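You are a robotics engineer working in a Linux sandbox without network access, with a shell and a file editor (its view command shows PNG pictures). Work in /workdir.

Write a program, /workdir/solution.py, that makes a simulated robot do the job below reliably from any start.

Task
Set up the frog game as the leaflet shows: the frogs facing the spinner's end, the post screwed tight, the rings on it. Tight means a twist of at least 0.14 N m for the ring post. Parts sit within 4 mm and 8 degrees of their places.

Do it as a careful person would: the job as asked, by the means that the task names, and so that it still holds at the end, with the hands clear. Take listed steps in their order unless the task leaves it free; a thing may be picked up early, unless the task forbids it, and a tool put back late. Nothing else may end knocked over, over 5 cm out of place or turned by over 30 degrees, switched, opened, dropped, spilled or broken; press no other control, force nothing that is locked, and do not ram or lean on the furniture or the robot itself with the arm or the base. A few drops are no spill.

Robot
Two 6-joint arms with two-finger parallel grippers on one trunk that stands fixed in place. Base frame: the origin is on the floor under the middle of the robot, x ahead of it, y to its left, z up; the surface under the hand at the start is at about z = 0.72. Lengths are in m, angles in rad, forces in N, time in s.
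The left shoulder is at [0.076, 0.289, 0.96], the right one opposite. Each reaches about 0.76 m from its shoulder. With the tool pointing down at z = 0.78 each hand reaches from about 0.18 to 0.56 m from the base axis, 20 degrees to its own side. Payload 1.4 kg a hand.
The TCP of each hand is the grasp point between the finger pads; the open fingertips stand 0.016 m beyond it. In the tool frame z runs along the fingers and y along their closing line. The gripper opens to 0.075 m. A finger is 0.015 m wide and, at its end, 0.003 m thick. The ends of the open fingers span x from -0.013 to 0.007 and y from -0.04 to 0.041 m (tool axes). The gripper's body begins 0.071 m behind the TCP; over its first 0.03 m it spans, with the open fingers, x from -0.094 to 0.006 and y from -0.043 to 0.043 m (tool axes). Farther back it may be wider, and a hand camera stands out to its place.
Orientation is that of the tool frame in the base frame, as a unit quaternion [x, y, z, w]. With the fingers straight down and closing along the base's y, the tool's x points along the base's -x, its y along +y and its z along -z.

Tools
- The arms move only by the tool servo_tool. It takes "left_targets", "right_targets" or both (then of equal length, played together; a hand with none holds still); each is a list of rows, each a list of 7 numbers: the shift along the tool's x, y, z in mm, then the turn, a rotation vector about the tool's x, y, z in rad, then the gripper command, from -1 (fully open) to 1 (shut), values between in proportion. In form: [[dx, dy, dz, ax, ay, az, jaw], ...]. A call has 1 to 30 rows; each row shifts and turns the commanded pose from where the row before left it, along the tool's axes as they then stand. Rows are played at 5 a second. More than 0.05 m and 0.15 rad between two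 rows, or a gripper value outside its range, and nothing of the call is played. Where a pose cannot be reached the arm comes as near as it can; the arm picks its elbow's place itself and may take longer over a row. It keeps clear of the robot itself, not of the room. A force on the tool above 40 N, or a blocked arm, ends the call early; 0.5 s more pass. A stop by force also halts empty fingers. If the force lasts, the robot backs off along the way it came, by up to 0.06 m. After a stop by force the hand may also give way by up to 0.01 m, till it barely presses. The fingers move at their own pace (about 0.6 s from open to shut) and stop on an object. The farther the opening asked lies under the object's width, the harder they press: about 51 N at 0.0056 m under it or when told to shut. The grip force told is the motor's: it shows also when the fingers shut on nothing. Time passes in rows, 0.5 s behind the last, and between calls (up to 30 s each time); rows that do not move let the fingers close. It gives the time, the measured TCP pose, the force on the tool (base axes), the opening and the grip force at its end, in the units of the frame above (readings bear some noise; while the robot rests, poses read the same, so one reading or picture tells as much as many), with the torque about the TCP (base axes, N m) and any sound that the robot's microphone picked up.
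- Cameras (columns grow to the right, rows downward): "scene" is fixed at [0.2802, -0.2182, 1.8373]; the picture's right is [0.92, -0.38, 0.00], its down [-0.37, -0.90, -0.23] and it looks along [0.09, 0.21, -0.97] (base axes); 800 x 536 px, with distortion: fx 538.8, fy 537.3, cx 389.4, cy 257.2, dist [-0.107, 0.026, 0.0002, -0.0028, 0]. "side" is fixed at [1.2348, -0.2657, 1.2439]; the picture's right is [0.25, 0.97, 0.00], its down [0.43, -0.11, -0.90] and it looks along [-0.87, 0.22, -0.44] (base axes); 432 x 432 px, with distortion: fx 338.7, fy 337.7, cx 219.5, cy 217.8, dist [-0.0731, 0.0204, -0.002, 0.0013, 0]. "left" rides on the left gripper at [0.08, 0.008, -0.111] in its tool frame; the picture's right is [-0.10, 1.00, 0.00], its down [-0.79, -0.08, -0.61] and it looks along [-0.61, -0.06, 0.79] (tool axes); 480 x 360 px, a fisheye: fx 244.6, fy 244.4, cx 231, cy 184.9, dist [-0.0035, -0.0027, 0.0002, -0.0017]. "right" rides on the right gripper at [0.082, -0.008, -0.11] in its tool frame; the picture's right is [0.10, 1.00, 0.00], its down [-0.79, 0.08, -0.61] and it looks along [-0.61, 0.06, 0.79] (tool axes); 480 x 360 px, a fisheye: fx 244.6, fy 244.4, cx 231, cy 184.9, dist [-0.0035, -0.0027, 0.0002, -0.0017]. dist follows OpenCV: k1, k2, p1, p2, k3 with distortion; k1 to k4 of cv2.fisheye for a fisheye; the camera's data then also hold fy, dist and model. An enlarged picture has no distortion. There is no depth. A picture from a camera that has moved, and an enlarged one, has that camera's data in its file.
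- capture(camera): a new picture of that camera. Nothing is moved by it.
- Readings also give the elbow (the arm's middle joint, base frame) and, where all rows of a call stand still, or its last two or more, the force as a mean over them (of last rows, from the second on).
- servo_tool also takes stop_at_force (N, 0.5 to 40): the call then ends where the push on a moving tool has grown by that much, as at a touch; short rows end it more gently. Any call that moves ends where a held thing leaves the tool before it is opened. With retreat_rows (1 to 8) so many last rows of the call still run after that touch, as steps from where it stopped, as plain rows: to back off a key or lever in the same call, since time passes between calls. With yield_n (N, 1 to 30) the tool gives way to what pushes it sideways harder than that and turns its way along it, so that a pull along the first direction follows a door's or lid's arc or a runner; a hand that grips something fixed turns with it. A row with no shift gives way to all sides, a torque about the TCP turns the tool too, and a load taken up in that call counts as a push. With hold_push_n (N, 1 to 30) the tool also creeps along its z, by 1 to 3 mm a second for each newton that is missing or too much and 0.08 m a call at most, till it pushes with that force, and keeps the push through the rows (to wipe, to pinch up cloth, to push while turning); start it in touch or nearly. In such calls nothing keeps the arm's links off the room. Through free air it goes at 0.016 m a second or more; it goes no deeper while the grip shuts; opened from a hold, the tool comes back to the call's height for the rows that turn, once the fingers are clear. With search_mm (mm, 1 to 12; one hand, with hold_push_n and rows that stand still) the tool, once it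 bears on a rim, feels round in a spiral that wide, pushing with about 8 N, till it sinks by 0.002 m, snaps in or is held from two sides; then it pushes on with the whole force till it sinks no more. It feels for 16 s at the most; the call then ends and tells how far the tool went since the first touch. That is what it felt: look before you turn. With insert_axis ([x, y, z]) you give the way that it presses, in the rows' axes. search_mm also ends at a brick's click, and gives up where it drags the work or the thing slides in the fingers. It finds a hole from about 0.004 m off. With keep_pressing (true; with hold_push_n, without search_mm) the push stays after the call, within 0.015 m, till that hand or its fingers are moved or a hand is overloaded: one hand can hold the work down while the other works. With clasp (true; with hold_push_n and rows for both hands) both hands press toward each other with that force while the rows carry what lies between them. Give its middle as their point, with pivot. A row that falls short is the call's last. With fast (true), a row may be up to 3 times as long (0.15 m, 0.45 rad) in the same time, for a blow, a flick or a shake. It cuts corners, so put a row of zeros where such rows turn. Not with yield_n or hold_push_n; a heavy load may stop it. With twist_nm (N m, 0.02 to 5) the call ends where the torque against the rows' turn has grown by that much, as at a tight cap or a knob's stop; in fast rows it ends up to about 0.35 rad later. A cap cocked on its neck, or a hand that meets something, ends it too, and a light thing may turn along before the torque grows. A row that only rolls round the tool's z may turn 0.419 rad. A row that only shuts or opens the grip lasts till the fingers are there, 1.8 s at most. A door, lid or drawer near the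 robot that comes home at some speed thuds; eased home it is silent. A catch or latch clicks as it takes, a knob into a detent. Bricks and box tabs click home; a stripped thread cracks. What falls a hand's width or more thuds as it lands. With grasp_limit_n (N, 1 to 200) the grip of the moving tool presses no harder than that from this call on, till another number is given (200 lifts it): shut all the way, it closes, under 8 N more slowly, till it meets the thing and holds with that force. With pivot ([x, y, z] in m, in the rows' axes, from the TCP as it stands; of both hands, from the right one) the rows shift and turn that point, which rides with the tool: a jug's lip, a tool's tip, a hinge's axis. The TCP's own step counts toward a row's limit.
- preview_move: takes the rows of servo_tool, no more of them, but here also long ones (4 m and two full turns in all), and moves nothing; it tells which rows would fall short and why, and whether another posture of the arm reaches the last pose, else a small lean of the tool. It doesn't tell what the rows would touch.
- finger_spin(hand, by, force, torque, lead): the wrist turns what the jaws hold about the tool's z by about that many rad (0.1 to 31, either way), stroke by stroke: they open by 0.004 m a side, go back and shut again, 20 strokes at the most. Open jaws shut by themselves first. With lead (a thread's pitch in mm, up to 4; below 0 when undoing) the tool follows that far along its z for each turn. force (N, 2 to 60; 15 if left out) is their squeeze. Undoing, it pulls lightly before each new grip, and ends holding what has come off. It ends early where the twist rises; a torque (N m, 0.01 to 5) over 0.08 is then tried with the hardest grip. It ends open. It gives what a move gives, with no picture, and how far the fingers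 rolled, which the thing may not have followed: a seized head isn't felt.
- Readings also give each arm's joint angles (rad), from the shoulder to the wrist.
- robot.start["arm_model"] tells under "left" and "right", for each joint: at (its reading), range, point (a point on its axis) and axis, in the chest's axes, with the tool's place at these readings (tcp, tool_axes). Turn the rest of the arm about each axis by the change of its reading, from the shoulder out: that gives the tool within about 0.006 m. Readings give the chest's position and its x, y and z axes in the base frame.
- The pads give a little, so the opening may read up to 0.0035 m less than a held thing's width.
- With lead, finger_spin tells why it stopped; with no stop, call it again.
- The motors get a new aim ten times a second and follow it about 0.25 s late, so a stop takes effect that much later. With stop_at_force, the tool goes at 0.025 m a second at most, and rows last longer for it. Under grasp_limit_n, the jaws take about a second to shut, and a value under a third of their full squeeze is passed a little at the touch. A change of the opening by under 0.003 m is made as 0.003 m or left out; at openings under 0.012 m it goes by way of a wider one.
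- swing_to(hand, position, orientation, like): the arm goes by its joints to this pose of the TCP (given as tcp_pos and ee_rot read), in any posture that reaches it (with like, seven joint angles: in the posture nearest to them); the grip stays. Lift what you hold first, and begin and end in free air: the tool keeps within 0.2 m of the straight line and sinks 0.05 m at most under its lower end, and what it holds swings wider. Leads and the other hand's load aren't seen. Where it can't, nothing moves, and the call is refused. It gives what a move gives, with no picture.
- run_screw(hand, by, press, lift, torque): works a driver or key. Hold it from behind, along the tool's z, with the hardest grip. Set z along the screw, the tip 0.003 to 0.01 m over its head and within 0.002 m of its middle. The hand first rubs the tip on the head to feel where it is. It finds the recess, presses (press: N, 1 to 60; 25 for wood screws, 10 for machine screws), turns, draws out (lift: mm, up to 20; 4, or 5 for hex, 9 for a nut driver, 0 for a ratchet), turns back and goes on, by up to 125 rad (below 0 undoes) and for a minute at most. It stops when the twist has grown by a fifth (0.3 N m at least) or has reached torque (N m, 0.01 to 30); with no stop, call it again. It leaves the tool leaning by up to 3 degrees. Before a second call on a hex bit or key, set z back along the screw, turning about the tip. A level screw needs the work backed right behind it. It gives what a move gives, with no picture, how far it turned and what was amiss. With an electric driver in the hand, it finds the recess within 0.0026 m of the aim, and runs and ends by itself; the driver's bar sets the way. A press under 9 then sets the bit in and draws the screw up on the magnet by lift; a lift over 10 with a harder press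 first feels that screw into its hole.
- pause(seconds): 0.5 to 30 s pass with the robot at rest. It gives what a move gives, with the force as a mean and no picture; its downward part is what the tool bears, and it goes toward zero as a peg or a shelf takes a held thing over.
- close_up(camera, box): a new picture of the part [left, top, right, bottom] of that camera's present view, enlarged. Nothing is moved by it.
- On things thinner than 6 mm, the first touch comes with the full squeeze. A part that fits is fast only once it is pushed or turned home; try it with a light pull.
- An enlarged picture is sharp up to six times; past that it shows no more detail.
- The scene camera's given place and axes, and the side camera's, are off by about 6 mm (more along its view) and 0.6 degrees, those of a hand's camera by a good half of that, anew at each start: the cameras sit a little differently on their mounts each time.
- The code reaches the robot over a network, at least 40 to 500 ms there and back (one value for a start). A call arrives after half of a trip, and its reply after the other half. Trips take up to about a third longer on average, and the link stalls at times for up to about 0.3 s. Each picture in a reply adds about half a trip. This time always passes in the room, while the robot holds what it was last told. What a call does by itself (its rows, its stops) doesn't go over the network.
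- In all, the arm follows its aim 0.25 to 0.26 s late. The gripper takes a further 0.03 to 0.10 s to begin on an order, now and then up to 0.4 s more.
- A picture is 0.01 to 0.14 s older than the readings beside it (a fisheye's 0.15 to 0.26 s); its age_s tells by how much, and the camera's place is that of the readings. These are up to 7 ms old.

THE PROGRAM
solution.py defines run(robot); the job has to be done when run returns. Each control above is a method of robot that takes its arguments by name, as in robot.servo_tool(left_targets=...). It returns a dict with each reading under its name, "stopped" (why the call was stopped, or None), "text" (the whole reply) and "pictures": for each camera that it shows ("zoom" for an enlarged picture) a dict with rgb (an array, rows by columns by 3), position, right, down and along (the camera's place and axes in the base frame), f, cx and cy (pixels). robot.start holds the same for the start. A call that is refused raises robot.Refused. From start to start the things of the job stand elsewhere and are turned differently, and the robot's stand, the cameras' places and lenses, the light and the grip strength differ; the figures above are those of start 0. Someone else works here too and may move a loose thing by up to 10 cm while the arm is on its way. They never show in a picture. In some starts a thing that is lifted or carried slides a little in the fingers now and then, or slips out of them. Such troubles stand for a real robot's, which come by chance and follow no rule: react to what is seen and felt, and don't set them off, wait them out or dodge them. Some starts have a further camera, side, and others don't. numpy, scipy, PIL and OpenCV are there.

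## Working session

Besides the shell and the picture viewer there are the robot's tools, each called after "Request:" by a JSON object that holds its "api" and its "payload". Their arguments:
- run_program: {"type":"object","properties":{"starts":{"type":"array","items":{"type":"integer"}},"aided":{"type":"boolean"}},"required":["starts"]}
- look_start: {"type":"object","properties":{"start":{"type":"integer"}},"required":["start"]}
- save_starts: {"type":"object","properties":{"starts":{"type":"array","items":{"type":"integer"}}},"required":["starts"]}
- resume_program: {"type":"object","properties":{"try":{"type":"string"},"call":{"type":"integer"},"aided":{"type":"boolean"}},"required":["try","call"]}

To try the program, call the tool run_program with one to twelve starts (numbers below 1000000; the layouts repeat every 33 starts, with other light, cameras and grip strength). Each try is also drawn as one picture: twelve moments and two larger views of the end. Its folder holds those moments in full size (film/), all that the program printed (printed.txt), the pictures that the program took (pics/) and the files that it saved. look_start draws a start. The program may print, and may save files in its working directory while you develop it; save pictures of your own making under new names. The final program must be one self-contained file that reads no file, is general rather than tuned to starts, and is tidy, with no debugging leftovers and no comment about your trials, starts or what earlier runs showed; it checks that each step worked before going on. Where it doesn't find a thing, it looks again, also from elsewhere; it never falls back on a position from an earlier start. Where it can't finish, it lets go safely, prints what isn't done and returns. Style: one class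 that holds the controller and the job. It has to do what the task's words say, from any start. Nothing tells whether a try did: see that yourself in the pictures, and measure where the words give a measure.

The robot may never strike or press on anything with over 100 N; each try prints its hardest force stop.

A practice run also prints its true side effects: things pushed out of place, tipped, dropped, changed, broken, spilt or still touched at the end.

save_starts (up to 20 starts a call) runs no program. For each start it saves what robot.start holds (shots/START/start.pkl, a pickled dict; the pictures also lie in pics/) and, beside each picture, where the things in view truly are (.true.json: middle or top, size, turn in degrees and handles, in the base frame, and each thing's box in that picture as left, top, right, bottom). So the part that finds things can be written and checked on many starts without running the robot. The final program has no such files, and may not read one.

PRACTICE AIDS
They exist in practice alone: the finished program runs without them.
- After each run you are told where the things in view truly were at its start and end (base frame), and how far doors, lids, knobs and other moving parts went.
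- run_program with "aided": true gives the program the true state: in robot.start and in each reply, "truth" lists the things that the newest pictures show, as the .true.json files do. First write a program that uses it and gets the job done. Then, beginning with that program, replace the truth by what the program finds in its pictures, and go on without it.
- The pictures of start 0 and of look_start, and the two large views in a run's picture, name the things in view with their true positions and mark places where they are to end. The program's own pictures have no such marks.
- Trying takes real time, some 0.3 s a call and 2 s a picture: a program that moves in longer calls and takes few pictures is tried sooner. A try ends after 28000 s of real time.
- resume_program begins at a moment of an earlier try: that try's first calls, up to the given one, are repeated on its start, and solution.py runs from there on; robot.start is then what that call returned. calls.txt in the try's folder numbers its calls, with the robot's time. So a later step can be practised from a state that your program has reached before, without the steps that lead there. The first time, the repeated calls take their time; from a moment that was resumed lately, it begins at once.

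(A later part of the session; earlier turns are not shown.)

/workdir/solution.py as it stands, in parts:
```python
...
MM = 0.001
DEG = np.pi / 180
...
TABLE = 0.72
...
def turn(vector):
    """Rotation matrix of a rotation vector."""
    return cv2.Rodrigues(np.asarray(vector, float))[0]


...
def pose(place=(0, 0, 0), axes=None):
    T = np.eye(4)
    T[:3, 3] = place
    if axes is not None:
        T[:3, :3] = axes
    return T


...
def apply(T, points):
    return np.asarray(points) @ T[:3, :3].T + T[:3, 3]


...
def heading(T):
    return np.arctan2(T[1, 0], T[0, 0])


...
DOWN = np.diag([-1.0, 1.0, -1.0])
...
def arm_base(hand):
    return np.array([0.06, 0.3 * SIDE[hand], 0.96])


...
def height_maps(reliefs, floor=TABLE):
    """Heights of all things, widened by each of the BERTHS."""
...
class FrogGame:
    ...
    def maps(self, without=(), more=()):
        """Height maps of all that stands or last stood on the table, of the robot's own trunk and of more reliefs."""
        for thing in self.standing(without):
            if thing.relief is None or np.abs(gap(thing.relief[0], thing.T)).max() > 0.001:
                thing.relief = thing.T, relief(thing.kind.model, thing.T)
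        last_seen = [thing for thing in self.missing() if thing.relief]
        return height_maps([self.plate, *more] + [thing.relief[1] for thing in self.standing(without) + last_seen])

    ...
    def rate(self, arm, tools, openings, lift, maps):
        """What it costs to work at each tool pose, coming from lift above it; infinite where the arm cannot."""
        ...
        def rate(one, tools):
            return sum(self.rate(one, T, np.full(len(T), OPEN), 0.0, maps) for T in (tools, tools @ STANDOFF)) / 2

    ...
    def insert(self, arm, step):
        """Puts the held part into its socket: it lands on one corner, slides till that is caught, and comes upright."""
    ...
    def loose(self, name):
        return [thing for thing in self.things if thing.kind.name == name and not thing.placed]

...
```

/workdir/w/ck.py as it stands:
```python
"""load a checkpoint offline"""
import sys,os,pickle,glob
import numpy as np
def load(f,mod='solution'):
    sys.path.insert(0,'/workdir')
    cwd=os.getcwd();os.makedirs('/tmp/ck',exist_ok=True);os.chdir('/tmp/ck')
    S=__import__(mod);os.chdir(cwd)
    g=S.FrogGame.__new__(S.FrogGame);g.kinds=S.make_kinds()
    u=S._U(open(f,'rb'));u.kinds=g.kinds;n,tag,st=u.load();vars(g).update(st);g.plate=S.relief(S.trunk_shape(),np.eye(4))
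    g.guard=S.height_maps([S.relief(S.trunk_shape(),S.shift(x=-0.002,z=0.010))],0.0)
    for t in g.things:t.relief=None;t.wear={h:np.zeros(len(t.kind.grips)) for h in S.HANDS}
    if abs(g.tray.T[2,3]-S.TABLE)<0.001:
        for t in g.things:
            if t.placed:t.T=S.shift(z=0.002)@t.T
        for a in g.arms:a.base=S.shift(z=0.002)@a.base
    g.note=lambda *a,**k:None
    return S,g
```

```bash
cd /workdir && cat src/b_parts.py; grep -n "PAD\b\|TIP_CORNERS" src/a_geom.py src/c_vision.py | head; tail -30 runs/066_start28/printed.txt; ls runs/066_start28 | head -30
```

```text
# ---------------------------------------------------------------- the kit; x to the right, y to the back, z up

def frame(middle, inner, wall, z, stuff, **how):
    """Four walls round a rectangular opening."""
    (x, y), (a, b) = middle, np.array(inner) / 2
    return ([box((x + s * a, x + s * (a + wall)), (y - b - wall, y + b + wall), z, stuff, **how) for s in (1, -1)]
            + [box((x - a, x + a), (y + s * b, y + s * (b + wall)), z, stuff, **how) for s in (1, -1)])


CORNERS = [(-103, 83), (103, 83), (103, -83), (-103, -83)]
STUD = np.array([85, -128, 8])


def tray_shape():
    pieces = [box((-120, 120), (-100, 100), (0, 8), 'wood', pitch=4),
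              box((50, 120), (-150, -100), (0, 8), 'wood', pitch=3),
              rod(STUD, STUD + 10 * Z, 2.9, 'steel', pitch=1), rim(STUD + 10.9 * Z, 2.1, 'steel', slope=1, pitch=1.3)]
    for corner in CORNERS:
        pieces += frame(corner, (18.8, 18.8), 7.6, (8, 36), 'wood', pitch=3)
    for s in (1, -1):
        pieces += [box((s * 120, s * 112), (-66, 66), (8, 36), 'wood', pitch=4),
                   box((-86, 86), (s * 100, s * 92), (8, 36), 'wood', pitch=4)]
        pieces += [box((x, x + 5), (s * 92, s * 84), (8, 36), 'wood', pitch=2.5) for x in (-40.4, -28.6, 23.6, 35.4)]
    return shape(pieces)


def deck_shape():
    """The deck, with its top at z = 0."""
    pieces = [box((-120, 120), (-100, 100), (-8, 0), 'green', bevel=0, pitch=4), rim((0, -48, 0), -14.9, 'green')]
    pieces += [rim((x, y, 0), -4.25, 'green') for x, y in CORNERS]
    pieces += frame((0, 36), (45.2, 51.2), 3, (0, 6), 'wood', pitch=4)
    pieces += frame((0, 85), (170.8, 6.8), 4, (0, 20), 'wood', pitch=5)
    for s in (1, -1):
        pieces += [rim((s * 60, y, 0), -15.9, 'green', pitch=3) for y in (-18, -66)]
        pieces += frame((s * 60, 40), (31.2, 35.2), 3, (0, 6), 'wood', pitch=4)
        pieces += frame((s * 103, 0), (6.8, 130.8), 4, (0, 12), 'wood', pitch=5)
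        xs = (s * 16.5, s * 22.5)
        pieces.append(box(xs, (-56.7, -39.3), (0, 15.4), 'brass', bevel=0.3, pitch=3))
        prong = ((3.8, 15.4), (8.7, 15.4), (8.7, 28), (6.1, 28), (3.8, 24))
        pieces += [block([(x, -48 + t * y, z) for x in xs for y, z in prong], 'brass', bevel=0.3, pitch=3)
                   for t in (1, -1)]
    return shape(pieces)


def stand_shape():
    """What the deck lies on at first, in the deck's frame."""
    return shape([box((s * 82, s * 94), (-70, 70), (-30, -8), 'pale') for s in (1, -1)]
                 + [box((-82, 82), (15, 37), (-30, -22), 'pale')])


DIVIDER = [(-91, 0), (91, 0), (91, 44), (-91, 44)]
SIDE_BOARD = [(-65, 0), (65, 0), (65, 75), (40, 75), (-65, 36)]
BACK_BOARD = [(s * x, z) for s in (1, -1) for x, z in ((85, 0), (85, 82), (72, 96.8), (52, 106.7), (27, 113), (0, 115))]
RACKED = [('divider', 76), ('divider', 38), ('side board', 0), ('side board', -38), ('back board', -76)]
BOARDS = {'divider': (DIVIDER, 'blue'), 'side board': (SIDE_BOARD, 'red'), 'back board': (BACK_BOARD, 'yellow')}
LEG_SLOTS = (-78, -26, 26, 78)


def board_pieces(name, y=0, z=0):
    profile, stuff = BOARDS[name]
    return [block(sorted({(a, y + side, z + b) for a, b in profile for side in (-3, 3)}), stuff, pitch=2.5)]


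def rack_pieces():
    return [box((-55, 55), (-90, 90), (0, 6), 'pale', pitch=4)] + [
        box((s * 43, s * 55), (y + t * 3.4, y + t * 9.2), (6, 28), 'pale', pitch=4)
        for _, y in RACKED for s in (1, -1) for t in (1, -1)]


def leg_pieces(x=0, z=0):
    foot = np.array([x, 0, z])
    tip = np.r_[circle(foot + 87 * Z, 3.9, 12)[0], circle(foot + 90 * Z, 1.2, 12)[0]]
    return [box((x - 9, x + 9), (-9, 9), (z, z + 75), 'wood', bevel=1.1, pitch=1.5), block(tip, 'brass', edges=False),
            rod(foot + 75 * Z, foot + 87 * Z, 3.9, 'brass', pitch=1), rim(foot + 87 * Z, 3.9, 'brass', pitch=1)]


def leg_rack_pieces():
    return [box((-98, 98), (-20, 20), (0, 5), 'pale', pitch=3)] + [
        wall for x in LEG_SLOTS for wall in frame((x, 0), (21, 21), 5, (5, 20), 'pale', pitch=3)]


def frog_shape(width, depth):
    """A frog that faces -y."""
    eggs = [((0, 1.3, 10.2), (10.8, 14.1, 9), -31, 'brass'), ((0, -4.2, 25.5), (10.8, 9.4, 4), -47, 'brass'),
            ((0, -7.9, 17.4), (10.4, 9.1, 4.2), 6, 'brass'), ((0, -8.6, 21.2), (8.7, 5.2, 3.9), -10, 'mouth')]
    for s in (1, -1):
        eggs += [((s * 6.5, -2.2, 29.6), (3, 3, 3), 0, 'brass'), ((s * 11, 6.8, 5.4), (3.6, 8.3, 6.1), 18, 'brass'),
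                 ((s * 9.3, -9.1, 6), (2.3, 2.3, 7.1), 0, 'brass')]
    scale = width / 30
    return shape([box((-width / 2, width / 2), (-depth / 2, depth / 2), (0, 12), 'brass', pitch=1.3)],
                 [(np.array(middle) * scale + 12 * Z, np.array(radii) * scale, lean, stuff)
                  for middle, radii, lean, stuff in eggs])


def spinner_shape():
    """The spinner about its middle, with the axle along x."""
    paddle = np.array(list(itertools.product((-14.5, 14.5), (-13, 13), (-1.5, 1.5))))
    return shape([rod(-26 * X, 26 * X, 3, 'steel', pitch=1)]
                 + [rim(s * 27 * X, 2, 'steel', axis=s * X, slope=1, pitch=0.6) for s in (1, -1)]
                 + [block(paddle @ turn(X * s * 45 * DEG), 'steel', bevel=0.4, pitch=1.5) for s in (1, -1)])


def ring_shape():
    outer, inner = circle((0, 0, 0), 14.5, 12)[0], circle((0, 0, 1.2), 7.2, 12)[0]
    pieces = [block([*outer[[k - 1, k]], *inner[[k - 1, k]], *(outer[[k - 1, k]] + 9 * Z),
                     *(inner[[k - 1, k]] + 6.6 * Z)], 'brass', edges=False) for k in range(12)]
    for s in (1, -1):
        pieces += [rim(Z * (4.5 + s * 4.5), 14.5, 'brass', axis=s * Z, pitch=1.5),
                   rim(Z * (4.5 + s * 4.5), -8.15, 'brass', axis=s * Z, slope=1, pitch=2.5),
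                   rim(Z * (4.5 + s * 3.3), -7, 'brass', axis=s * Z, pitch=1.5)]
    return shape(pieces)


def post_shape():
    foot = circle((0, 0, 0), 13.7, 6)[0]
    tip = np.r_[circle(60 * Z, 5.7, 12)[0], circle(63 * Z, 3, 12)[0]]
    return shape([block(np.r_[foot, foot + 13.4 * Z], 'steel', bevel=0, pitch=1.2), block(tip, 'steel', edges=False),
                  rod(13.4 * Z, 60 * Z, 5.7, 'steel'), rim(60 * Z, 5.7, 'steel', pitch=1.5),
                  rim(63 * Z, 3, 'steel', slope=1)])


# ---------------------------------------------------------------- the hand; lengths in mm along the tool's axes

FINGER = [(16, 6.0, -5.0, 0.0, 2.3), (8, 6.5, -14.3, 0.1, 3.6), (-2, 7.2, -22.5, 0.35, 5.0),
          (-12, 7.9, -29.2, 0.6, 6.1), (-22, 8.6, -36.6, 0.85, 9.5), (-34, 9.4, -45.4, 1.15, 14.0),
          (-46, 10.2, -53.1, 1.45, 18.5), (-62, 11.2, -63.0, 1.85, 24.0)]
SIGHT = np.array([-0.3, 0.0, 0.954])  # a line of sight of the hand's camera that passes the fingers
PAD = np.array([0.0, 0.0, 10.0])
TIP_CORNERS = np.array([[6.0, 0.0, 16.0], [-6.0, 0.0, 16.0]])


def finger_pieces(side, gap_mm):
    """One finger as the hand's camera sees it; a row of FINGER is z, near x, far x, inner y and outer y."""
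    cuts = [[(x, side * (gap_mm / 2 + y), z) for x in (near, far) for y in (inner, outer)]
            for z, near, far, inner, outer in FINGER]
    return [block(a + b, 'black', bevel=0, pitch=1.2) for a, b in zip(cuts, cuts[1:])]


@functools.lru_cache(None)
def fingers_shape(gap_mm):
    model = shape(finger_pieces(1, gap_mm) + finger_pieces(-1, gap_mm)
                  + [box((-94, 10), (-70, 70), (-110, -63), 'black', edges=False)])
    rows, model.creases = model.rows, False
    model.rows = rows[((np.abs(rows[:, 5]) > 0.2) & (rows[:, 2] > -30 * MM)) | (rows[:, 2] > 14 * MM)]
    return model


def hand_points(hand):
    """Points round the hand (m), the way each goes as the jaws open, and the room that each wants under it."""
    rows = []
    for z in (16, 11, 5, -1, -8, -15, -22, -29, -36, -43, -50):
        share = (16 - z) / 66
        xs = np.linspace(6 + 4 * share, -6 - 88 * share, 2 + int(share * 5))
        rows += [(x, s * y, z, s, 3 * share) for s in (1, -1) for y in (0, 3 + 20 * share)
                 for x in (xs if y else xs[[0, -1]])]
    rows += [(x, y, -52, 0, 6) for x in np.linspace(12, -98, 7) for y in (-18, -6, 6, 18)]
    rows += [(x, s * y, z, 0, 6) for x in np.linspace(12, -98, 7) for s in (1, -1) for y, z in ((34, -56), (48, -62))]
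    rows += [(x, y, z, 0, 6) for x in (12, -98) for y in (-46, -30, -15, 0, 15, 30, 46) for z in (-75, -100)]
    rows += [(88 + x, 8 * SIDE[hand] + y, -117 + z, 0, 6) for y in (-14, -5, 5, 14)
             for x, z in ((19, 0), (10, 10), (0, 19), (-10, 10), (-19, 0), (10, -10), (0, -19))]
    rows += [(x, 8 * SIDE[hand] + y, -110, 0, 6) for x in range(0, 70, 11) for y in (-5, 5)]
    rows += [(*p, 0, 6) for z, radius in ((-135, 42), (-175, 60)) for p in circle((-44, 0, z), radius, 14)[0]]
    rows = np.array(rows, float)
    return Record(points=rows[:, :3] * MM, opening=np.outer(rows[:, 3] / 2, Y), margin=rows[:, 4] * MM)


FAILED no way was found to take the post to its place
calls.txt
ck_0045_-1_104.60.pkl
ck_0063_0_132.00.pkl
ck_0088_1_178.30.pkl
ck_0109_2_216.70.pkl
ck_0132_3_258.30.pkl
ck_0159_4_308.60.pkl
ck_0180_5_347.70.pkl
ck_0199_6_384.20.pkl
film
film.png
log.pkl
pics
printed.txt
solution.py
trace.txt
v0008.jpg
v0008.pkl
v0009.jpg
v0009.pkl
v0010.jpg
v0010.pkl
v0011.jpg
v0011.pkl
v0012.jpg
v0012.pkl
v0013.jpg
v0013.pkl
v0014.jpg
v0014.pkl
```

```bash
cd /workdir && cat src/g_look.py
```

```text
    # ------------------------------------------------------------ looking

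    def shoot(self, arm, points):
        """An enlarged picture of these points, by an arm's camera or, with no arm, by the scene camera."""
        name = arm.hand if arm else 'scene'
        camera = self.tool(arm) @ arm.mount if arm else self.scene
        reply = self.robot.close_up(camera=name, box=zoom_box(self.lenses[name], apply(inverse(camera), points)))
        return make_view(reply['pictures']['zoom'], camera)

    def add(self, name, T, lost=False, rack=None):
        """Takes a thing, and the name of its rack, into the books; a lost one is first looked for at T."""
        kind = self.kinds[name]
        self.things.append(Record(kind=kind, T=T, first=T, lost=lost, fallen=False, placed=name == 'tray', rack=rack,
                                  relief=None, wear={hand: np.zeros(len(kind.grips)) for hand in HANDS}))
        return self.things[-1]

    def standing(self, without=()):
        """The things whose places are known and that no hand holds."""
        without = [id(thing) for thing in (*without, *[arm.held for arm in self.arms])]
        return [thing for thing in self.things if not thing.lost and id(thing) not in without]

    def missing(self):
        return [thing for thing in self.things if thing.lost]

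    def fingers(self, arm):
        return fingers_shape(round(max(arm.width, 0) / MM * 2) / 2), self.tool(arm)

    def screens(self, arm, without=()):
        """All that may hide something from a camera."""
        found = [(thing.kind.model, thing.T) for thing in self.standing(without)]
        for one in self.arms if arm else ():
            if one is arm or not one.parked:
                found.append(self.fingers(one))
                if one.held and not any(one.held is thing for thing in without):
                    found.append((one.held.kind.model, self.tool(one) @ one.grip))
        return found

    def update(self, thing, seen, about):
        """Shifts and turns a thing on its level to where a point of it was seen; the game or a rack moves as one."""
        before, after = apply(thing.T, about), apply(seen, about)
        change = shift(*after[:2]) @ spin(Z * turn_of(seen @ thing.T.T)[2]) @ shift(*-before[:2])
        game = thing.placed and (thing is self.tray or thing is self.deck)
        for other in self.things:
            if other is thing or (game and other.placed) or (thing.rack and other.rack == thing.rack):
                other.T = change @ other.T

    def locate(self, arm, view, thing, reach):
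        """Fits a standing thing: where it is thought to be or, if that suits less well, within reach of there."""
        kind = thing.kind
        screens = self.screens(arm, [thing])
        height, tilt = (0.8, 0.3) if thing.placed else (1.5, 0.8)
        step = 1.0 if kind.name == 'ring' else np.degrees(0.005 / kind.radius)
        trust = spread((3, 3, height), (tilt, tilt, step / 2))
        fit = refine(view, kind.model, thing.T, thing.T, in_frame(trust, thing.T), screens)
        if fit.support < 0.88:
            count = int(min(reach / 0.008, 180 / step))
            guesses = turned(thing.T, step * np.arange(-count, count + 1), kind.middle)
            moved = hunt(view, kind.model, guesses, reach, trust, screens, step)
            fit = moved if moved.support > fit.support + 0.02 else fit
        fit.good = fit.support > KNOWN and fit.count > 25
        self.note('locate ' + kind.name, view, kind.model, fit, screens, off=gap(thing.T, fit.T) / ([MM] * 3 + [DEG] * 3))
        return fit

    def see_base(self, arm, view, base):
        """The pose at which an arm sees the tray or the deck, or None; the deck stands in for a tray that it hides."""
        shown = base
        if self.deck.placed and len(seen_edges(view, base.kind.model, base.T, self.screens(arm, [base])).uv) < 120:
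            shown = self.deck
        fit = self.locate(arm, view, shown, 0.015)
        return fit.T @ inverse(shown.T) @ base.T if fit.good else None

    def lose(self, thing):
        thing.lost = True
        raise RuntimeError(f'the {thing.kind.name} is not seen where it was')

    def find_large(self, view, name, middle, height, yaw, model=None, without=()):
        """Finds a large thing in the scene camera's overview: first about where it is looked for, then all over."""
        model, screens = model or self.kinds[name].model, self.screens(None, without)
        for places, angles in (([(0, -0.1), (0, 0.1)], np.arange(-25, 26, 5)),
                               (itertools.product((-0.12, 0.12), (-0.45, -0.15, 0.15, 0.45)), np.arange(0, 360, 5))):
            guesses = [T for place in places for T in turned(pose((*np.add(middle, place), height)), yaw + angles)]
            fit = hunt(view, model, guesses, 0.17, spread((30, 30, 8), (0.6, 0.6, 8)), screens, 5)
            if fit.support > 0.42:
                close = self.shoot(None, around(apply(fit.T, model.corners), 0.03))
                fit = refine(close, model, fit.T, fit.T, spread((10, 10, 8), (0.6, 0.6, 2)), screens)
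                if fit.support > 0.55:
                    return upright(pose(on_level(close, fit.T[:3, 3], height), fit.T[:3, :3]))
        raise RuntimeError(f'the {name} was not found')

    def overview(self):
        for arm in self.arms:
            self.park(arm)
        return self.shoot(None, np.array(list(itertools.product((0.22, 0.7), (-0.45, 0.58), [TABLE]))))

    def survey(self):
        """Finds the tray, the deck and the two racks with what stands in them."""
        view = self.overview()
        self.tray = self.add('tray', self.find_large(view, 'tray', (0.48, 0.05), TABLE + 2 * MM, -90))
        self.home, middle = self.tray.T, self.tray.T[:2, 3]
        T = self.find_large(view, 'deck', middle + (0, 0.3), TABLE + 30 * MM, -90)
        self.deck = self.add('deck', T, rack='stand')
        self.add('stand', T, rack='stand')
        T = self.find_large(view, 'full rack', middle + (0.05, -0.25), TABLE, 0)
        for name, y, z in [('rack', 0, 0)] + [(name, y, 6) for name, y in RACKED]:
            self.add(name, T @ at(0, y, z), rack='rack')
        T = self.find_large(view, 'full leg rack', middle + (-0.15, 0.27), TABLE, -90)
        for name, x, z in [('leg rack', 0, 0)] + [('leg', x, 5) for x in LEG_SLOTS]:
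            self.add(name, T @ at(x, 0, z), rack='leg rack')
        for name in (name for name, _, _ in STEPS if name in SMALL_PARTS):
            self.add(name, pose((*middle - (0.05, 0.27), TABLE)), lost=True)

    def find_moved(self, group):
        """Finds a large thing anew, or a rack with what stands in it; gives whether it has moved."""
        first, old = group[0], group[0].T
        model = first.kind.model if len(group) == 1 else shape(
            [block(apply(inverse(old) @ thing.T, hull) / MM, thing.kind.stuff, pitch=3)
             for thing in group for hull in thing.kind.model.hulls[:None if thing is first else 1]])
        T = self.find_large(self.overview(), first.kind.name, old[:2, 3], old[2, 3], heading(old) / DEG, model,
                            [thing for thing in self.things if thing.placed and first.placed] + group)
        self.update(first, T, np.zeros(3))
        return np.abs(apply(T, model.corners) - apply(old, model.corners)).max() > 0.015

    def find_again(self, thing):
        """Looks for a lost thing: where it was, from another side, then round about."""
        skin = apply(thing.T, thing.kind.skin)
        arm = self.go_and_see(skin, max(0.24, 2 * thing.kind.radius), [arm for arm in self.arms if not arm.held],
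                              avoid=[(self.tool(arm) @ arm.mount)[:3, 3] for arm in self.arms],
                              face=thing.T[:3, :3] @ thing.kind.face)
        if arm:
            view = self.shoot(arm, around(skin, 0.11))
            fit = self.locate(arm, view, thing, 0.03)
            if fit.good and not self.overlaps(thing.kind, fit.T, [t for t in self.things if t.placed and thing.placed]):
                self.update(thing, fit.T, thing.kind.middle)
                thing.lost = False
                return
        if thing is self.tray or thing is self.deck:
            self.find_moved([self.deck if self.deck.placed else thing])
            thing.lost = False
            return
        if thing.rack and self.find_moved([other for other in self.things if other.rack == thing.rack]):
            thing.lost = False
            return
        thing.placed, thing.rack, thing.fallen = False, None, True
        if arm:
            self.spot(view, self.screens(arm))
            self.in_vain.append(skin.mean(0)[:2])
        if thing.lost:
            self.search_scene(thing.T[:2, 3])
            self.search_by_hand(thing.T[:2, 3])

    def spot(self, view, screens):
        """Finds the lost things that a picture shows loose on the table; it is wary where a hand has looked in vain."""
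        for stuff in sorted({thing.kind.stuff for thing in self.missing()}):
            radii = [thing.kind.radius for thing in self.missing() if thing.kind.stuff == stuff]
            for ray in seeds(view, stuff, max(min(radii), 0.018), screens)[:4 + len(radii)]:
                place = on_level(view, view.camera[:3, 3] + ray, TABLE)
                best, least = None, KNOWN + 0.07 * sum(np.linalg.norm(old - place[:2]) < 0.05 for old in self.in_vain)
                for thing in {thing.kind.name: thing for thing in self.missing()}.values():
                    kind = thing.kind
                    if kind.stuff == stuff and (best is None or best[1].support < 0.68):
                        fit = self.fit_on_table(view, kind, kind.rests + kind.falls * thing.fallen, ray, screens)
                        if fit.share > 0.45 and fit.support > least + 0.3 * (1 - fit.share) and (
                                best is None or fit.support > best[1].support):
                            best = thing, fit
                if best and not self.overlaps(best[0].kind, best[1].T):
                    thing, fit = best
                    thing.T, thing.lost = resting(thing.kind, fit.T, view=view), False
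                    screens = screens + [(thing.kind.model, thing.T)]
                    self.note('spot ' + thing.kind.name, view, thing.kind.model, fit, at=thing.T[:3, 3] / MM)

    def overlaps(self, kind, T, without=()):
        """Whether a thing at T would take up the room of one that is known."""
        core = apply(T, kind.middle + 0.6 * (kind.skin - kind.middle))
        return any(np.mean(outside(model, apply(inverse(U), core)) < -0.8 * MM) > 0.15
                   for model, U in self.screens(None, without))

    def fit_on_table(self, view, kind, rests, ray, screens):
        """The best fit of a kind, in any of these rests and turned any way, about where a ray meets the table."""
        fits = []
        for rest in rests:
            middle = apply(rest, kind.middle)
            place = on_level(view, view.camera[:3, 3] + ray, TABLE + middle[2])
            if not framed(view, place, 0.02):
                return NO_FIT
            period = next((a for a in (15, 60, 90, 180) if alike(kind, rest, spin(Z * a * DEG) @ rest)), 360)
            step = period / np.ceil(period * DEG * kind.radius / 0.007)
            guesses = turned(pose(place - middle) @ rest, np.arange(0, period, step), kind.middle)
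            fits.append(hunt(view, kind.model, guesses, 0.02, spread((10, 10, 4), (1.5, 1.5, 10)), screens, step))
        return max(fits, key=lambda fit: fit.support)

    def open_spots(self, focus):
        """Spots all over the free part of the table, and how far each is from the focus."""
        xs, ys = np.arange(0.2, 0.77, 0.02), np.arange(-0.56, 0.6, 0.02)
        spots = np.array(list(itertools.product(xs, ys, [TABLE + 0.01])))
        spots = spots[headroom(self.maps(), spots)[2] > 0]
        return spots, np.linalg.norm(spots[:, :2] - focus, axis=1)

    def search_scene(self, focus):
        """Looks for the lost things by the scene camera, from the focus outward."""
        for arm in self.arms:
            self.park(arm)
        spots, far = self.open_spots(focus)
        left = np.ones(len(spots), bool)
        while self.missing() and np.count_nonzero(left & (far < 0.36)) > 8:
            middle = spots[left & (np.linalg.norm(spots - spots[left][np.argmin(far[left])], axis=1) < 0.2)].mean(0)
            view = self.shoot(None, around(middle, 0.17))
            self.note('search', view)
            self.spot(view, self.screens(None))
            left &= ~framed(view, spots, 0.035) & (np.linalg.norm(spots - middle, axis=1) > 0.1)

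    def search_by_hand(self, focus):
        """The same by the hands' cameras, first where the scene camera cannot see."""
        spots, far = self.open_spots(focus)
        for left in (~self.in_sight(spots, self.scene[:3, 3]) & (far < 0.45), np.ones(len(spots), bool)):
            for _ in range(6):
                if self.missing() and left.any():
                    crowd = (np.linalg.norm(spots[left, None] - spots[left], axis=2) < 0.07).sum(1)
                    middle = spots[left][np.argmax(crowd * (1 - far[left]))]
                    left = left & (np.linalg.norm(spots - middle, axis=1) > 0.05)
                    arm = self.go_and_see(around(middle, 0.04), 0.28)
                    if arm:
                        view = self.shoot(arm, around(middle, 0.15))
                        self.note('search', view)
                        self.spot(view, self.screens(arm))
                        left &= ~(framed(view, spots, 0.035) & self.in_sight(spots, view.camera[:3, 3]))

    def in_sight(self, points, eye, without=(), more=()):
        seen = np.ones(len(points), bool)
        for model, T in (*self.screens(None, without), *more):
            seen &= ~hidden(model, apply(inverse(T), points), apply(inverse(T), eye), 2 * MM)
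        return seen

    def go_and_see(self, points, distance, arms=None, without=(), avoid=(), face=np.zeros(3), beside=None):
        """Takes a hand's camera to where it sees most of these points, and a face with that normal; gives that arm.

        The other arm makes way, unless it is given as beside: then this one keeps to its own side and looks from
        lower down, past that hand.
        """
        options, hands = [], [self.fingers(beside)] if beside else []
        for arm in arms or self.arms:
            tools, joints = self.viewpoints(arm, points.mean(0), (distance, 1.25 * distance), low=bool(beside))
            sights = tools[:, :3, :3] @ SIGHT
            costs = (0.3 * np.abs(joints - arm.q).max(1) + 3 * np.abs(sights[:, 2] + (0.6 if beside else 1))
                     + 0.5 * arm.parked + 10 * np.maximum(0.5 - np.abs(sights @ face), 0))
            if beside:
                reach = SIDE[arm.hand] * (tools[:, 1, :3] @ arm.body.points.T + tools[:, 1, 3:])
                taken = SIDE[arm.hand] * np.r_[apply(self.tool(beside), beside.body.points), points][:, 1]
                costs[(reach.min(1) < taken.max() + 0.045) | (np.abs(sights @ face) < 0.48)] = np.inf
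            for k in np.argsort(costs)[:min(60, np.isfinite(costs).sum()):2]:
                eye = (tools[k] @ arm.mount)[:3, 3]
                unseen = 1 - self.in_sight(points, eye, without, hands).mean()
                again = sum(np.linalg.norm(eye - old) < 0.08 for old in avoid)
                if unseen < 0.7 or not beside:
                    options.append((costs[k] + 6 * unseen + 3 * again, len(options), arm, tools[k]))
        if options:
            _, _, arm, tool = min(options)
            if not beside:
                self.take_over(arm)
            self.travel(arm, tool)
            return arm

    def viewpoints(self, arm, point, distances, margin=0.03, sight=SIGHT, low=False):
        """Tool poses in free air from which a line of sight of the arm's camera meets a point, and their joints."""
        toward = point - arm_base(arm.hand)
        swing = turn(Z * np.arctan2(toward[1], toward[0]))
        tools = []
        for tilt, lean, roll in itertools.product(range(0, 61, 15), (-24, 0, 24), range(-100, 101, 25)):
            axes = swing @ turn(-Y * tilt * DEG) @ turn(X * lean * DEG) @ turn(Z * roll * DEG) @ DOWN
            tools += [pose(point - axes @ (arm.mount[:3, 3] + distance * sight), axes) for distance in distances]
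        tools = np.array(tools)
        q, room = self.joints(arm, tools)
        good = (room > 0.12) & ((tools[:, :3, :3] @ sight)[:, 2] < (-0.35 if low else -0.6))
        good[good] = self.clearance(arm, tools[good], self.maps(), OPEN)[2] > margin
        return tools[good], q[good]

    def fit_mount(self, arm):
        """Finds how the hand's camera truly sits, from where it sees the fingers."""
        model, tool = self.fingers(arm)
        view = self.shoot(arm, apply(tool, around(model.rows[:, :3], 0.008)))
        fits = [hunt(view, model, [pose(view.camera[:3, 2] * depth * MM) @ tool], 6 * MM, spread(3, 0.4), level=False)
                for depth in (-6, -3, 0, 3, 6)]
        fit = max(fits, key=lambda fit: fit.support)
        self.note('mount', view, model, fit, at=(inverse(fit.T) @ view.camera)[:3, 3] / MM)
        if fit.support > arm.mount_support:
            arm.mount, arm.mount_support = inverse(fit.T) @ view.camera, fit.support

    def solve_errors(self, arm, sightings):
        """Fits the joints' offsets and the pose of the arm's base to camera poses; gives each sighting's misfit."""
        errors = np.zeros(11)
        for _ in range(5):
            arm.offsets = errors[:6]
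            arm.base = pose(arm_base(arm.hand) + errors[6:9], turn(np.r_[errors[9:], 0])) @ pose(-arm_base(arm.hand))
            info = np.diag(1 / np.repeat((0.06, 0.015, 0.015), (6, 3, 2)) ** 2)
            pull, misfits = -info @ errors, []
            for q, camera in sightings:
                tool, seen = self.tool(arm, q), camera @ inverse(arm.mount)
                miss = np.r_[(seen - tool)[:3, 3], turn_of(seen @ tool.T)] / SIGHTING
                J = error_slopes(arm.hand, q + arm.offsets)
                info, pull = info + J.T @ J, pull + J.T @ miss
                misfits.append(np.linalg.norm(miss))
            errors = errors + np.linalg.solve(info, pull)
        return info, misfits

    def calibrate(self, arm):
        """Finds the errors of an arm's readings by looking at the tray from several sides."""
        self.take_over(arm)
        tray, sightings, tried = self.tray, [], []
        middle = apply(tray.T, (0, 0, 20 * MM))
        while len(tried) < 12:
            info, misfits = self.solve_errors(arm, sightings)
            if len(sightings) >= 5:
                self.note('misfits', m=np.array(misfits), off=arm.offsets * 1e3, base=gap(np.eye(4), arm.base) * 1e3)
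                if max(misfits) < 5 and arm.mount_support > 0.55:
                    return
                del sightings[int(np.argmax(misfits))]
                continue
            for_mount = bool(sightings) and arm.mount_support < 0.85
            if for_mount:
                tools, joints = self.viewpoints(arm, middle - 12 * MM * Z, (0.23, 0.26), sight=unit(-arm.mount[:3, 3]))
            else:
                tools, joints = self.viewpoints(arm, middle, (0.25, 0.3), 0.03 if sightings else 0.05)
            gains = [np.linalg.slogdet(info + J.T @ J)[1] - 0.6 * np.abs(q - arm.q).max()
                     - 9 * sum(np.abs(q - old).max() < 0.3 for old in tried)
                     for q in joints for J in [error_slopes(arm.hand, q)]]
            best = int(np.argmax(gains))
            tried.append(joints[best])
            self.travel(arm, tools[best], 52 * MM)
            if for_mount:
                self.fit_mount(arm)
            view = self.shoot(arm, apply(tray.T, tray.kind.model.corners))
            away = unit(middle - view.camera[:3, 3])
            guesses = [pose(away * depth * MM) @ T for depth in range(-24, 25, 12)
                       for T in turned(tray.T, range(-8, 9, 4))]
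            fit = hunt(view, tray.kind.model, guesses, 0.06, spread(20, 4), self.screens(arm, [tray]), 4, level=False)
            self.note('cal', view, tray.kind.model, fit)
            if fit.support > 0.72 and fit.share > 0.25:
                sightings.append((arm.q, tray.T @ inverse(fit.T) @ view.camera))
        raise RuntimeError(f'the {arm.hand} arm could not be calibrated')
```

```bash
cd /workdir && cat > w/rake.py <<'E'
import sys,glob,time;sys.path.insert(0,'/workdir/w')
from ck import *
S,g=load(glob.glob('/workdir/runs/066_start28/ck_*_6_*.pkl')[0])
from solution import *
def search(g,th,without=()):
    k=th.kind;maps=g.maps([th,*without]);arm=g.arms[1]
    pts=apply(th.T,k.skin);mid=apply(th.T,k.middle)
    to=mid-arm_base(arm.hand);sw=np.arctan2(to[1],to[0]);out=turn(Z*sw)[:,0]
    print(k.name,'mid',mid.round(3),'dist',np.hypot(*to[:2]).round(3),'top',pts[:,2].max()-TABLE,'near',((pts-arm_base(arm.hand))@out).min())
    for dz in (3,9,15,20):
      best=[]
      tools=[];tags=[]
      for yaw,tilt,roll in itertools.product(range(-30,31,10),range(44,75,3),range(-110,111,10)):
        R=turn(Z*(sw+yaw*DEG))@turn(-Y*tilt*DEG)@turn(Z*roll*DEG)@DOWN
        tip=np.array([[x,y,16] for x in(-6,6) for y in(-3,3)])*MM@R.T
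        low=tip[np.argmin(tip[:,2])]
        for d in np.arange(-40,41,5):
            tools.append(pose(np.r_[mid[:2],TABLE+dz*MM]+out*d*MM-low,R));tags.append((d,yaw,tilt,roll))
      tools=np.array(tools);tags=np.array(tags)
      for name,m in(('now',maps),('bare',height_maps([]))):
        c=g.rate(arm,tools,np.zeros(len(tools)),0.02,m);ok=np.isfinite(c)
        back=pose(-out*0.04)@tools
        ok2=ok&np.isfinite(g.rate(arm,back,np.zeros(len(tools)),0.02,m))
        print(' tip height',dz,name,'farthest',tags[ok][np.argsort(-tags[ok][:,0])[:2]].tolist(),'with stroke',tags[ok2][np.argsort(-tags[ok2][:,0])[:2]].tolist())
for t in g.things:
    if t.kind.name in('post','spinner'):search(g,t)
S,g=load(glob.glob('/workdir/runs/066_start32/ck_*_0_*.pkl')[0])
for t in g.things:print(t.kind.name,t.T[:3,3].round(3),round(S.heading(t.T)/S.DEG))
search(g,max(g.loose('ring'),key=lambda t:t.T[0,3]))
E
OMP_NUM_THREADS=1 python3 w/rake.py; cat runs/066_start28/pics/*.true.json 2>/dev/null | head -5; ls runs/066_start28/pics | head -3; grep -n "spot\|locate" runs/066_start28/trace.txt | head -20
```

```text
post mid [ 0.76 -0.2   0.73] dist 0.706 top 0.02718279460082118 near 0.6719906679216776
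 tip height 3 now farthest [[25, -10, 59, -60], [25, 10, 56, 80]] with stroke [[25, 20, 56, 90], [25, 10, 59, 60]]
 tip height 3 bare farthest [[25, 20, 56, 80], [25, -20, 56, -80]] with stroke [[25, -20, 56, -80], [25, -20, 56, -90]]
 tip height 9 now farthest [[35, -10, 59, -90], [35, 20, 62, 70]] with stroke [[35, -20, 62, -70], [35, -20, 59, -90]]
 tip height 9 bare farthest [[35, -10, 59, -90], [35, 20, 62, 70]] with stroke [[35, -20, 62, -70], [35, -10, 59, -90]]
 tip height 15 now farthest [[40, -10, 65, -90], [40, -10, 65, -80]] with stroke [[40, -20, 62, -80], [40, -10, 65, -70]]
 tip height 15 bare farthest [[40, -20, 65, -90], [40, -20, 65, -80]] with stroke [[40, 10, 62, 90], [40, -10, 65, -80]]
 tip height 20 now farthest [[40, -10, 62, -90], [40, 0, 68, 90]] with stroke [[40, -10, 65, -70], [40, -10, 65, -90]]
 tip height 20 bare farthest [[40, -20, 68, -90], [40, 10, 68, 90]] with stroke [[40, 20, 65, 90], [40, -20, 68, -90]]
spinner mid [ 0.77 -0.34  0.73] dist 0.707 top 0.020506096654409944 near 0.6853835667354004
 tip height 3 now farthest [[20, 20, 56, 90], [20, 20, 59, 60]] with stroke [[15, 10, 56, 60], [15, 10, 59, 50]]
 tip height 3 bare farthest [[20, 10, 56, 90], [20, 10, 56, 80]] with stroke [[20, 20, 59, 60], [20, 20, 56, 90]]
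 tip height 9 now farthest [[30, -20, 59, -80], [30, -10, 62, -70]] with stroke [[25, 10, 59, 70], [20, 10, 56, 70]]
 tip height 9 bare farthest [[30, 20, 62, 70], [30, 10, 59, 90]] with stroke [[30, -10, 59, -90], [30, -20, 62, -70]]
 tip height 15 now farthest [[40, -20, 65, -80], [40, 20, 65, 80]] with stroke [[30, 20, 59, 80], [25, -20, 65, -60]]
 tip height 15 bare farthest [[40, 20, 65, 80], [40, 10, 65, 80]] with stroke [[40, 10, 65, 90], [40, -20, 65, -80]]
 tip height 20 now farthest [[40, -20, 65, -80], [40, -20, 68, -90]] with stroke [[35, 0, 68, -80], [35, 20, 62, 80]]
 tip height 20 bare farthest [[40, -20, 68, -80], [40, 10, 65, 80]] with stroke [[40, -20, 68, -80], [40, 10, 68, 80]]
tray [0.47 0.09 0.72] -90
deck [0.49 0.41 0.75] -80
stand [0.49 0.41 0.75] -80
rack [ 0.54 -0.17  0.72] -5
divider [ 0.55 -0.1   0.73] -5
divider [ 0.55 -0.13  0.73] -5
side board [ 0.54 -0.17  0.73] -5
side board [ 0.54 -0.21  0.73] -5
back board [ 0.54 -0.25  0.73] -5
leg rack [0.3  0.36 0.72] -98
leg [0.32 0.44 0.72] -98
leg [0.31 0.38 0.72] -98
leg [0.3  0.33 0.72] -98
leg [0.29 0.28 0.72] -98
post [ 0.37 -0.11  0.73] -134
large frog [0.63 0.06 0.72] 168
small frog [ 0.53 -0.36  0.72] -26
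small frog [ 0.31 -0.08  0.72] 6
spinner [ 0.38 -0.18  0.73] 161
ring [ 0.75 -0.1   0.72] -7
ring [ 0.45 -0.3   0.72] -4
ring [ 0.32 -0.22  0.72] -9
ring [ 0.34 -0.3   0.72] 3
ring mid [ 0.75 -0.1   0.72] dist 0.714 top 0.009000000000000008 near 0.6991203812603355
 tip height 3 now farthest [[30, 20, 59, 60], [30, 20, 56, 80]] with stroke [[30, 20, 56, 80], [25, 20, 53, 80]]
 tip height 3 bare farthest [[30, -20, 59, -60], [30, 20, 59, 60]] with stroke [[30, -20, 59, -60], [30, 20, 59, 60]]
 tip height 9 now farthest [[40, 10, 62, 70], [40, -10, 62, -70]] with stroke [[35, 10, 62, 70], [35, 10, 59, 70]]
 tip height 9 bare farthest [[40, 10, 62, 70], [40, 10, 59, 90]] with stroke [[40, 10, 62, 70], [40, 10, 59, 90]]
 tip height 15 now farthest [[40, 10, 62, 80], [40, 10, 65, 50]] with stroke [[40, -20, 59, -90], [40, 0, 62, -90]]
 tip height 15 bare farthest [[40, 30, 65, 90], [40, 30, 65, 70]] with stroke [[40, 30, 65, 90], [40, 30, 65, 70]]
 tip height 20 now farthest [[40, 30, 59, 90], [40, -20, 68, -60]] with stroke [[40, -30, 65, -70], [40, -30, 65, -80]]
 tip height 20 bare farthest [[40, 30, 68, 90], [40, 30, 65, 80]] with stroke [[40, 30, 68, 90], [40, 30, 65, 80]]
000_left.json
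000_left.png
000_right.json
2:[8 13s] spot small frog sup=0.85 n=269 sh=1.00 at=[ 398.62 -356.82  720.  ]
3:[8 13s] spot ring sup=0.93 n=151 sh=1.00 at=[ 362.88 -265.84  720.  ]
5:[9 13s] spot small frog sup=0.84 n=281 sh=1.00 at=[ 318.16 -104.04  720.  ]
6:[9 13s] spot large frog sup=0.84 n=407 sh=1.00 at=[ 355.41 -189.62  720.  ]
8:[10 13s] spot post sup=0.85 n=210 sh=1.00 at=[ 728.96 -207.87  733.6 ]
10:[11 13s] spot ring sup=0.94 n=141 sh=0.93 at=[ 656.04 -390.15  720.  ]
13:[13 13s] spot spinner sup=0.85 n=234 sh=1.00 at=[ 766.44 -337.2   730.25]
36:[45 105s] spot ring sup=0.77 n=145 sh=1.00 at=[ 492.3  -389.59  720.  ]
37:[45 105s] spot ring sup=0.80 n=149 sh=1.00 at=[ 547.28 -401.66  720.  ]
40:[47 111s] locate tray sup=0.90 n=857 sh=0.92 off=[-0.72 -1.2  -1.01 -0.05  0.3  -0.02]
51:[63 132s] locate tray sup=0.94 n=776 sh=0.97 off=[-1.28  0.88 -0.24 -0.1   0.1   0.06]
55:[65 140s] locate divider sup=0.84 n=257 sh=0.94 off=[-0.12 -5.66 -0.31 -0.35 -0.04 -0.12]
60:[72 154s] locate tray sup=0.88 n=483 sh=0.52 off=[ 2.42  3.11  0.15  0.23  0.01 -0.66]
62:[74 156s] locate tray sup=0.84 n=419 sh=0.45 off=[-0.61 -0.39  0.61  0.28  0.15 -0.03]
70:[88 178s] locate tray sup=0.90 n=260 sh=0.30 off=[-1.24 -2.56  0.37  0.08  0.03  0.44]
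75:[90 184s] locate divider sup=0.99 n=241 sh=0.95 off=[-1.39 -0.04 -0.29 -0.16  0.1   0.1 ]
80:[98 198s] locate tray sup=0.88 n=536 sh=0.61 off=[-0.02 -1.19 -0.23  0.05 -0.05  0.25]
88:[109 217s] locate tray sup=0.81 n=232 sh=0.23 off=[-1.75 -1.21  0.42  0.07  0.4   0.18]
93:[112 228s] locate leg sup=0.92 n=160 sh=0.85 off=[-2.19  0.31 -1.37 -0.66  0.38  0.34]
97:[118 237s] locate tray sup=0.85 n=216 sh=0.25 off=[-2.35  6.75 -2.21 -0.37  0.01  0.54]
```

Request:
{"api": "save_starts", "payload": {"starts": [28,30,32]}}

```text
shots/28: start.pkl, pics/000_scene.true.json, pics/000_right.true.json, pics/000_left.true.json, pics/000_side.true.json
shots/30: start.pkl, pics/000_scene.true.json, pics/000_right.true.json, pics/000_left.true.json, pics/000_side.true.json
shots/32: start.pkl, pics/000_scene.true.json, pics/000_right.true.json, pics/000_left.true.json, pics/000_side.true.json
```

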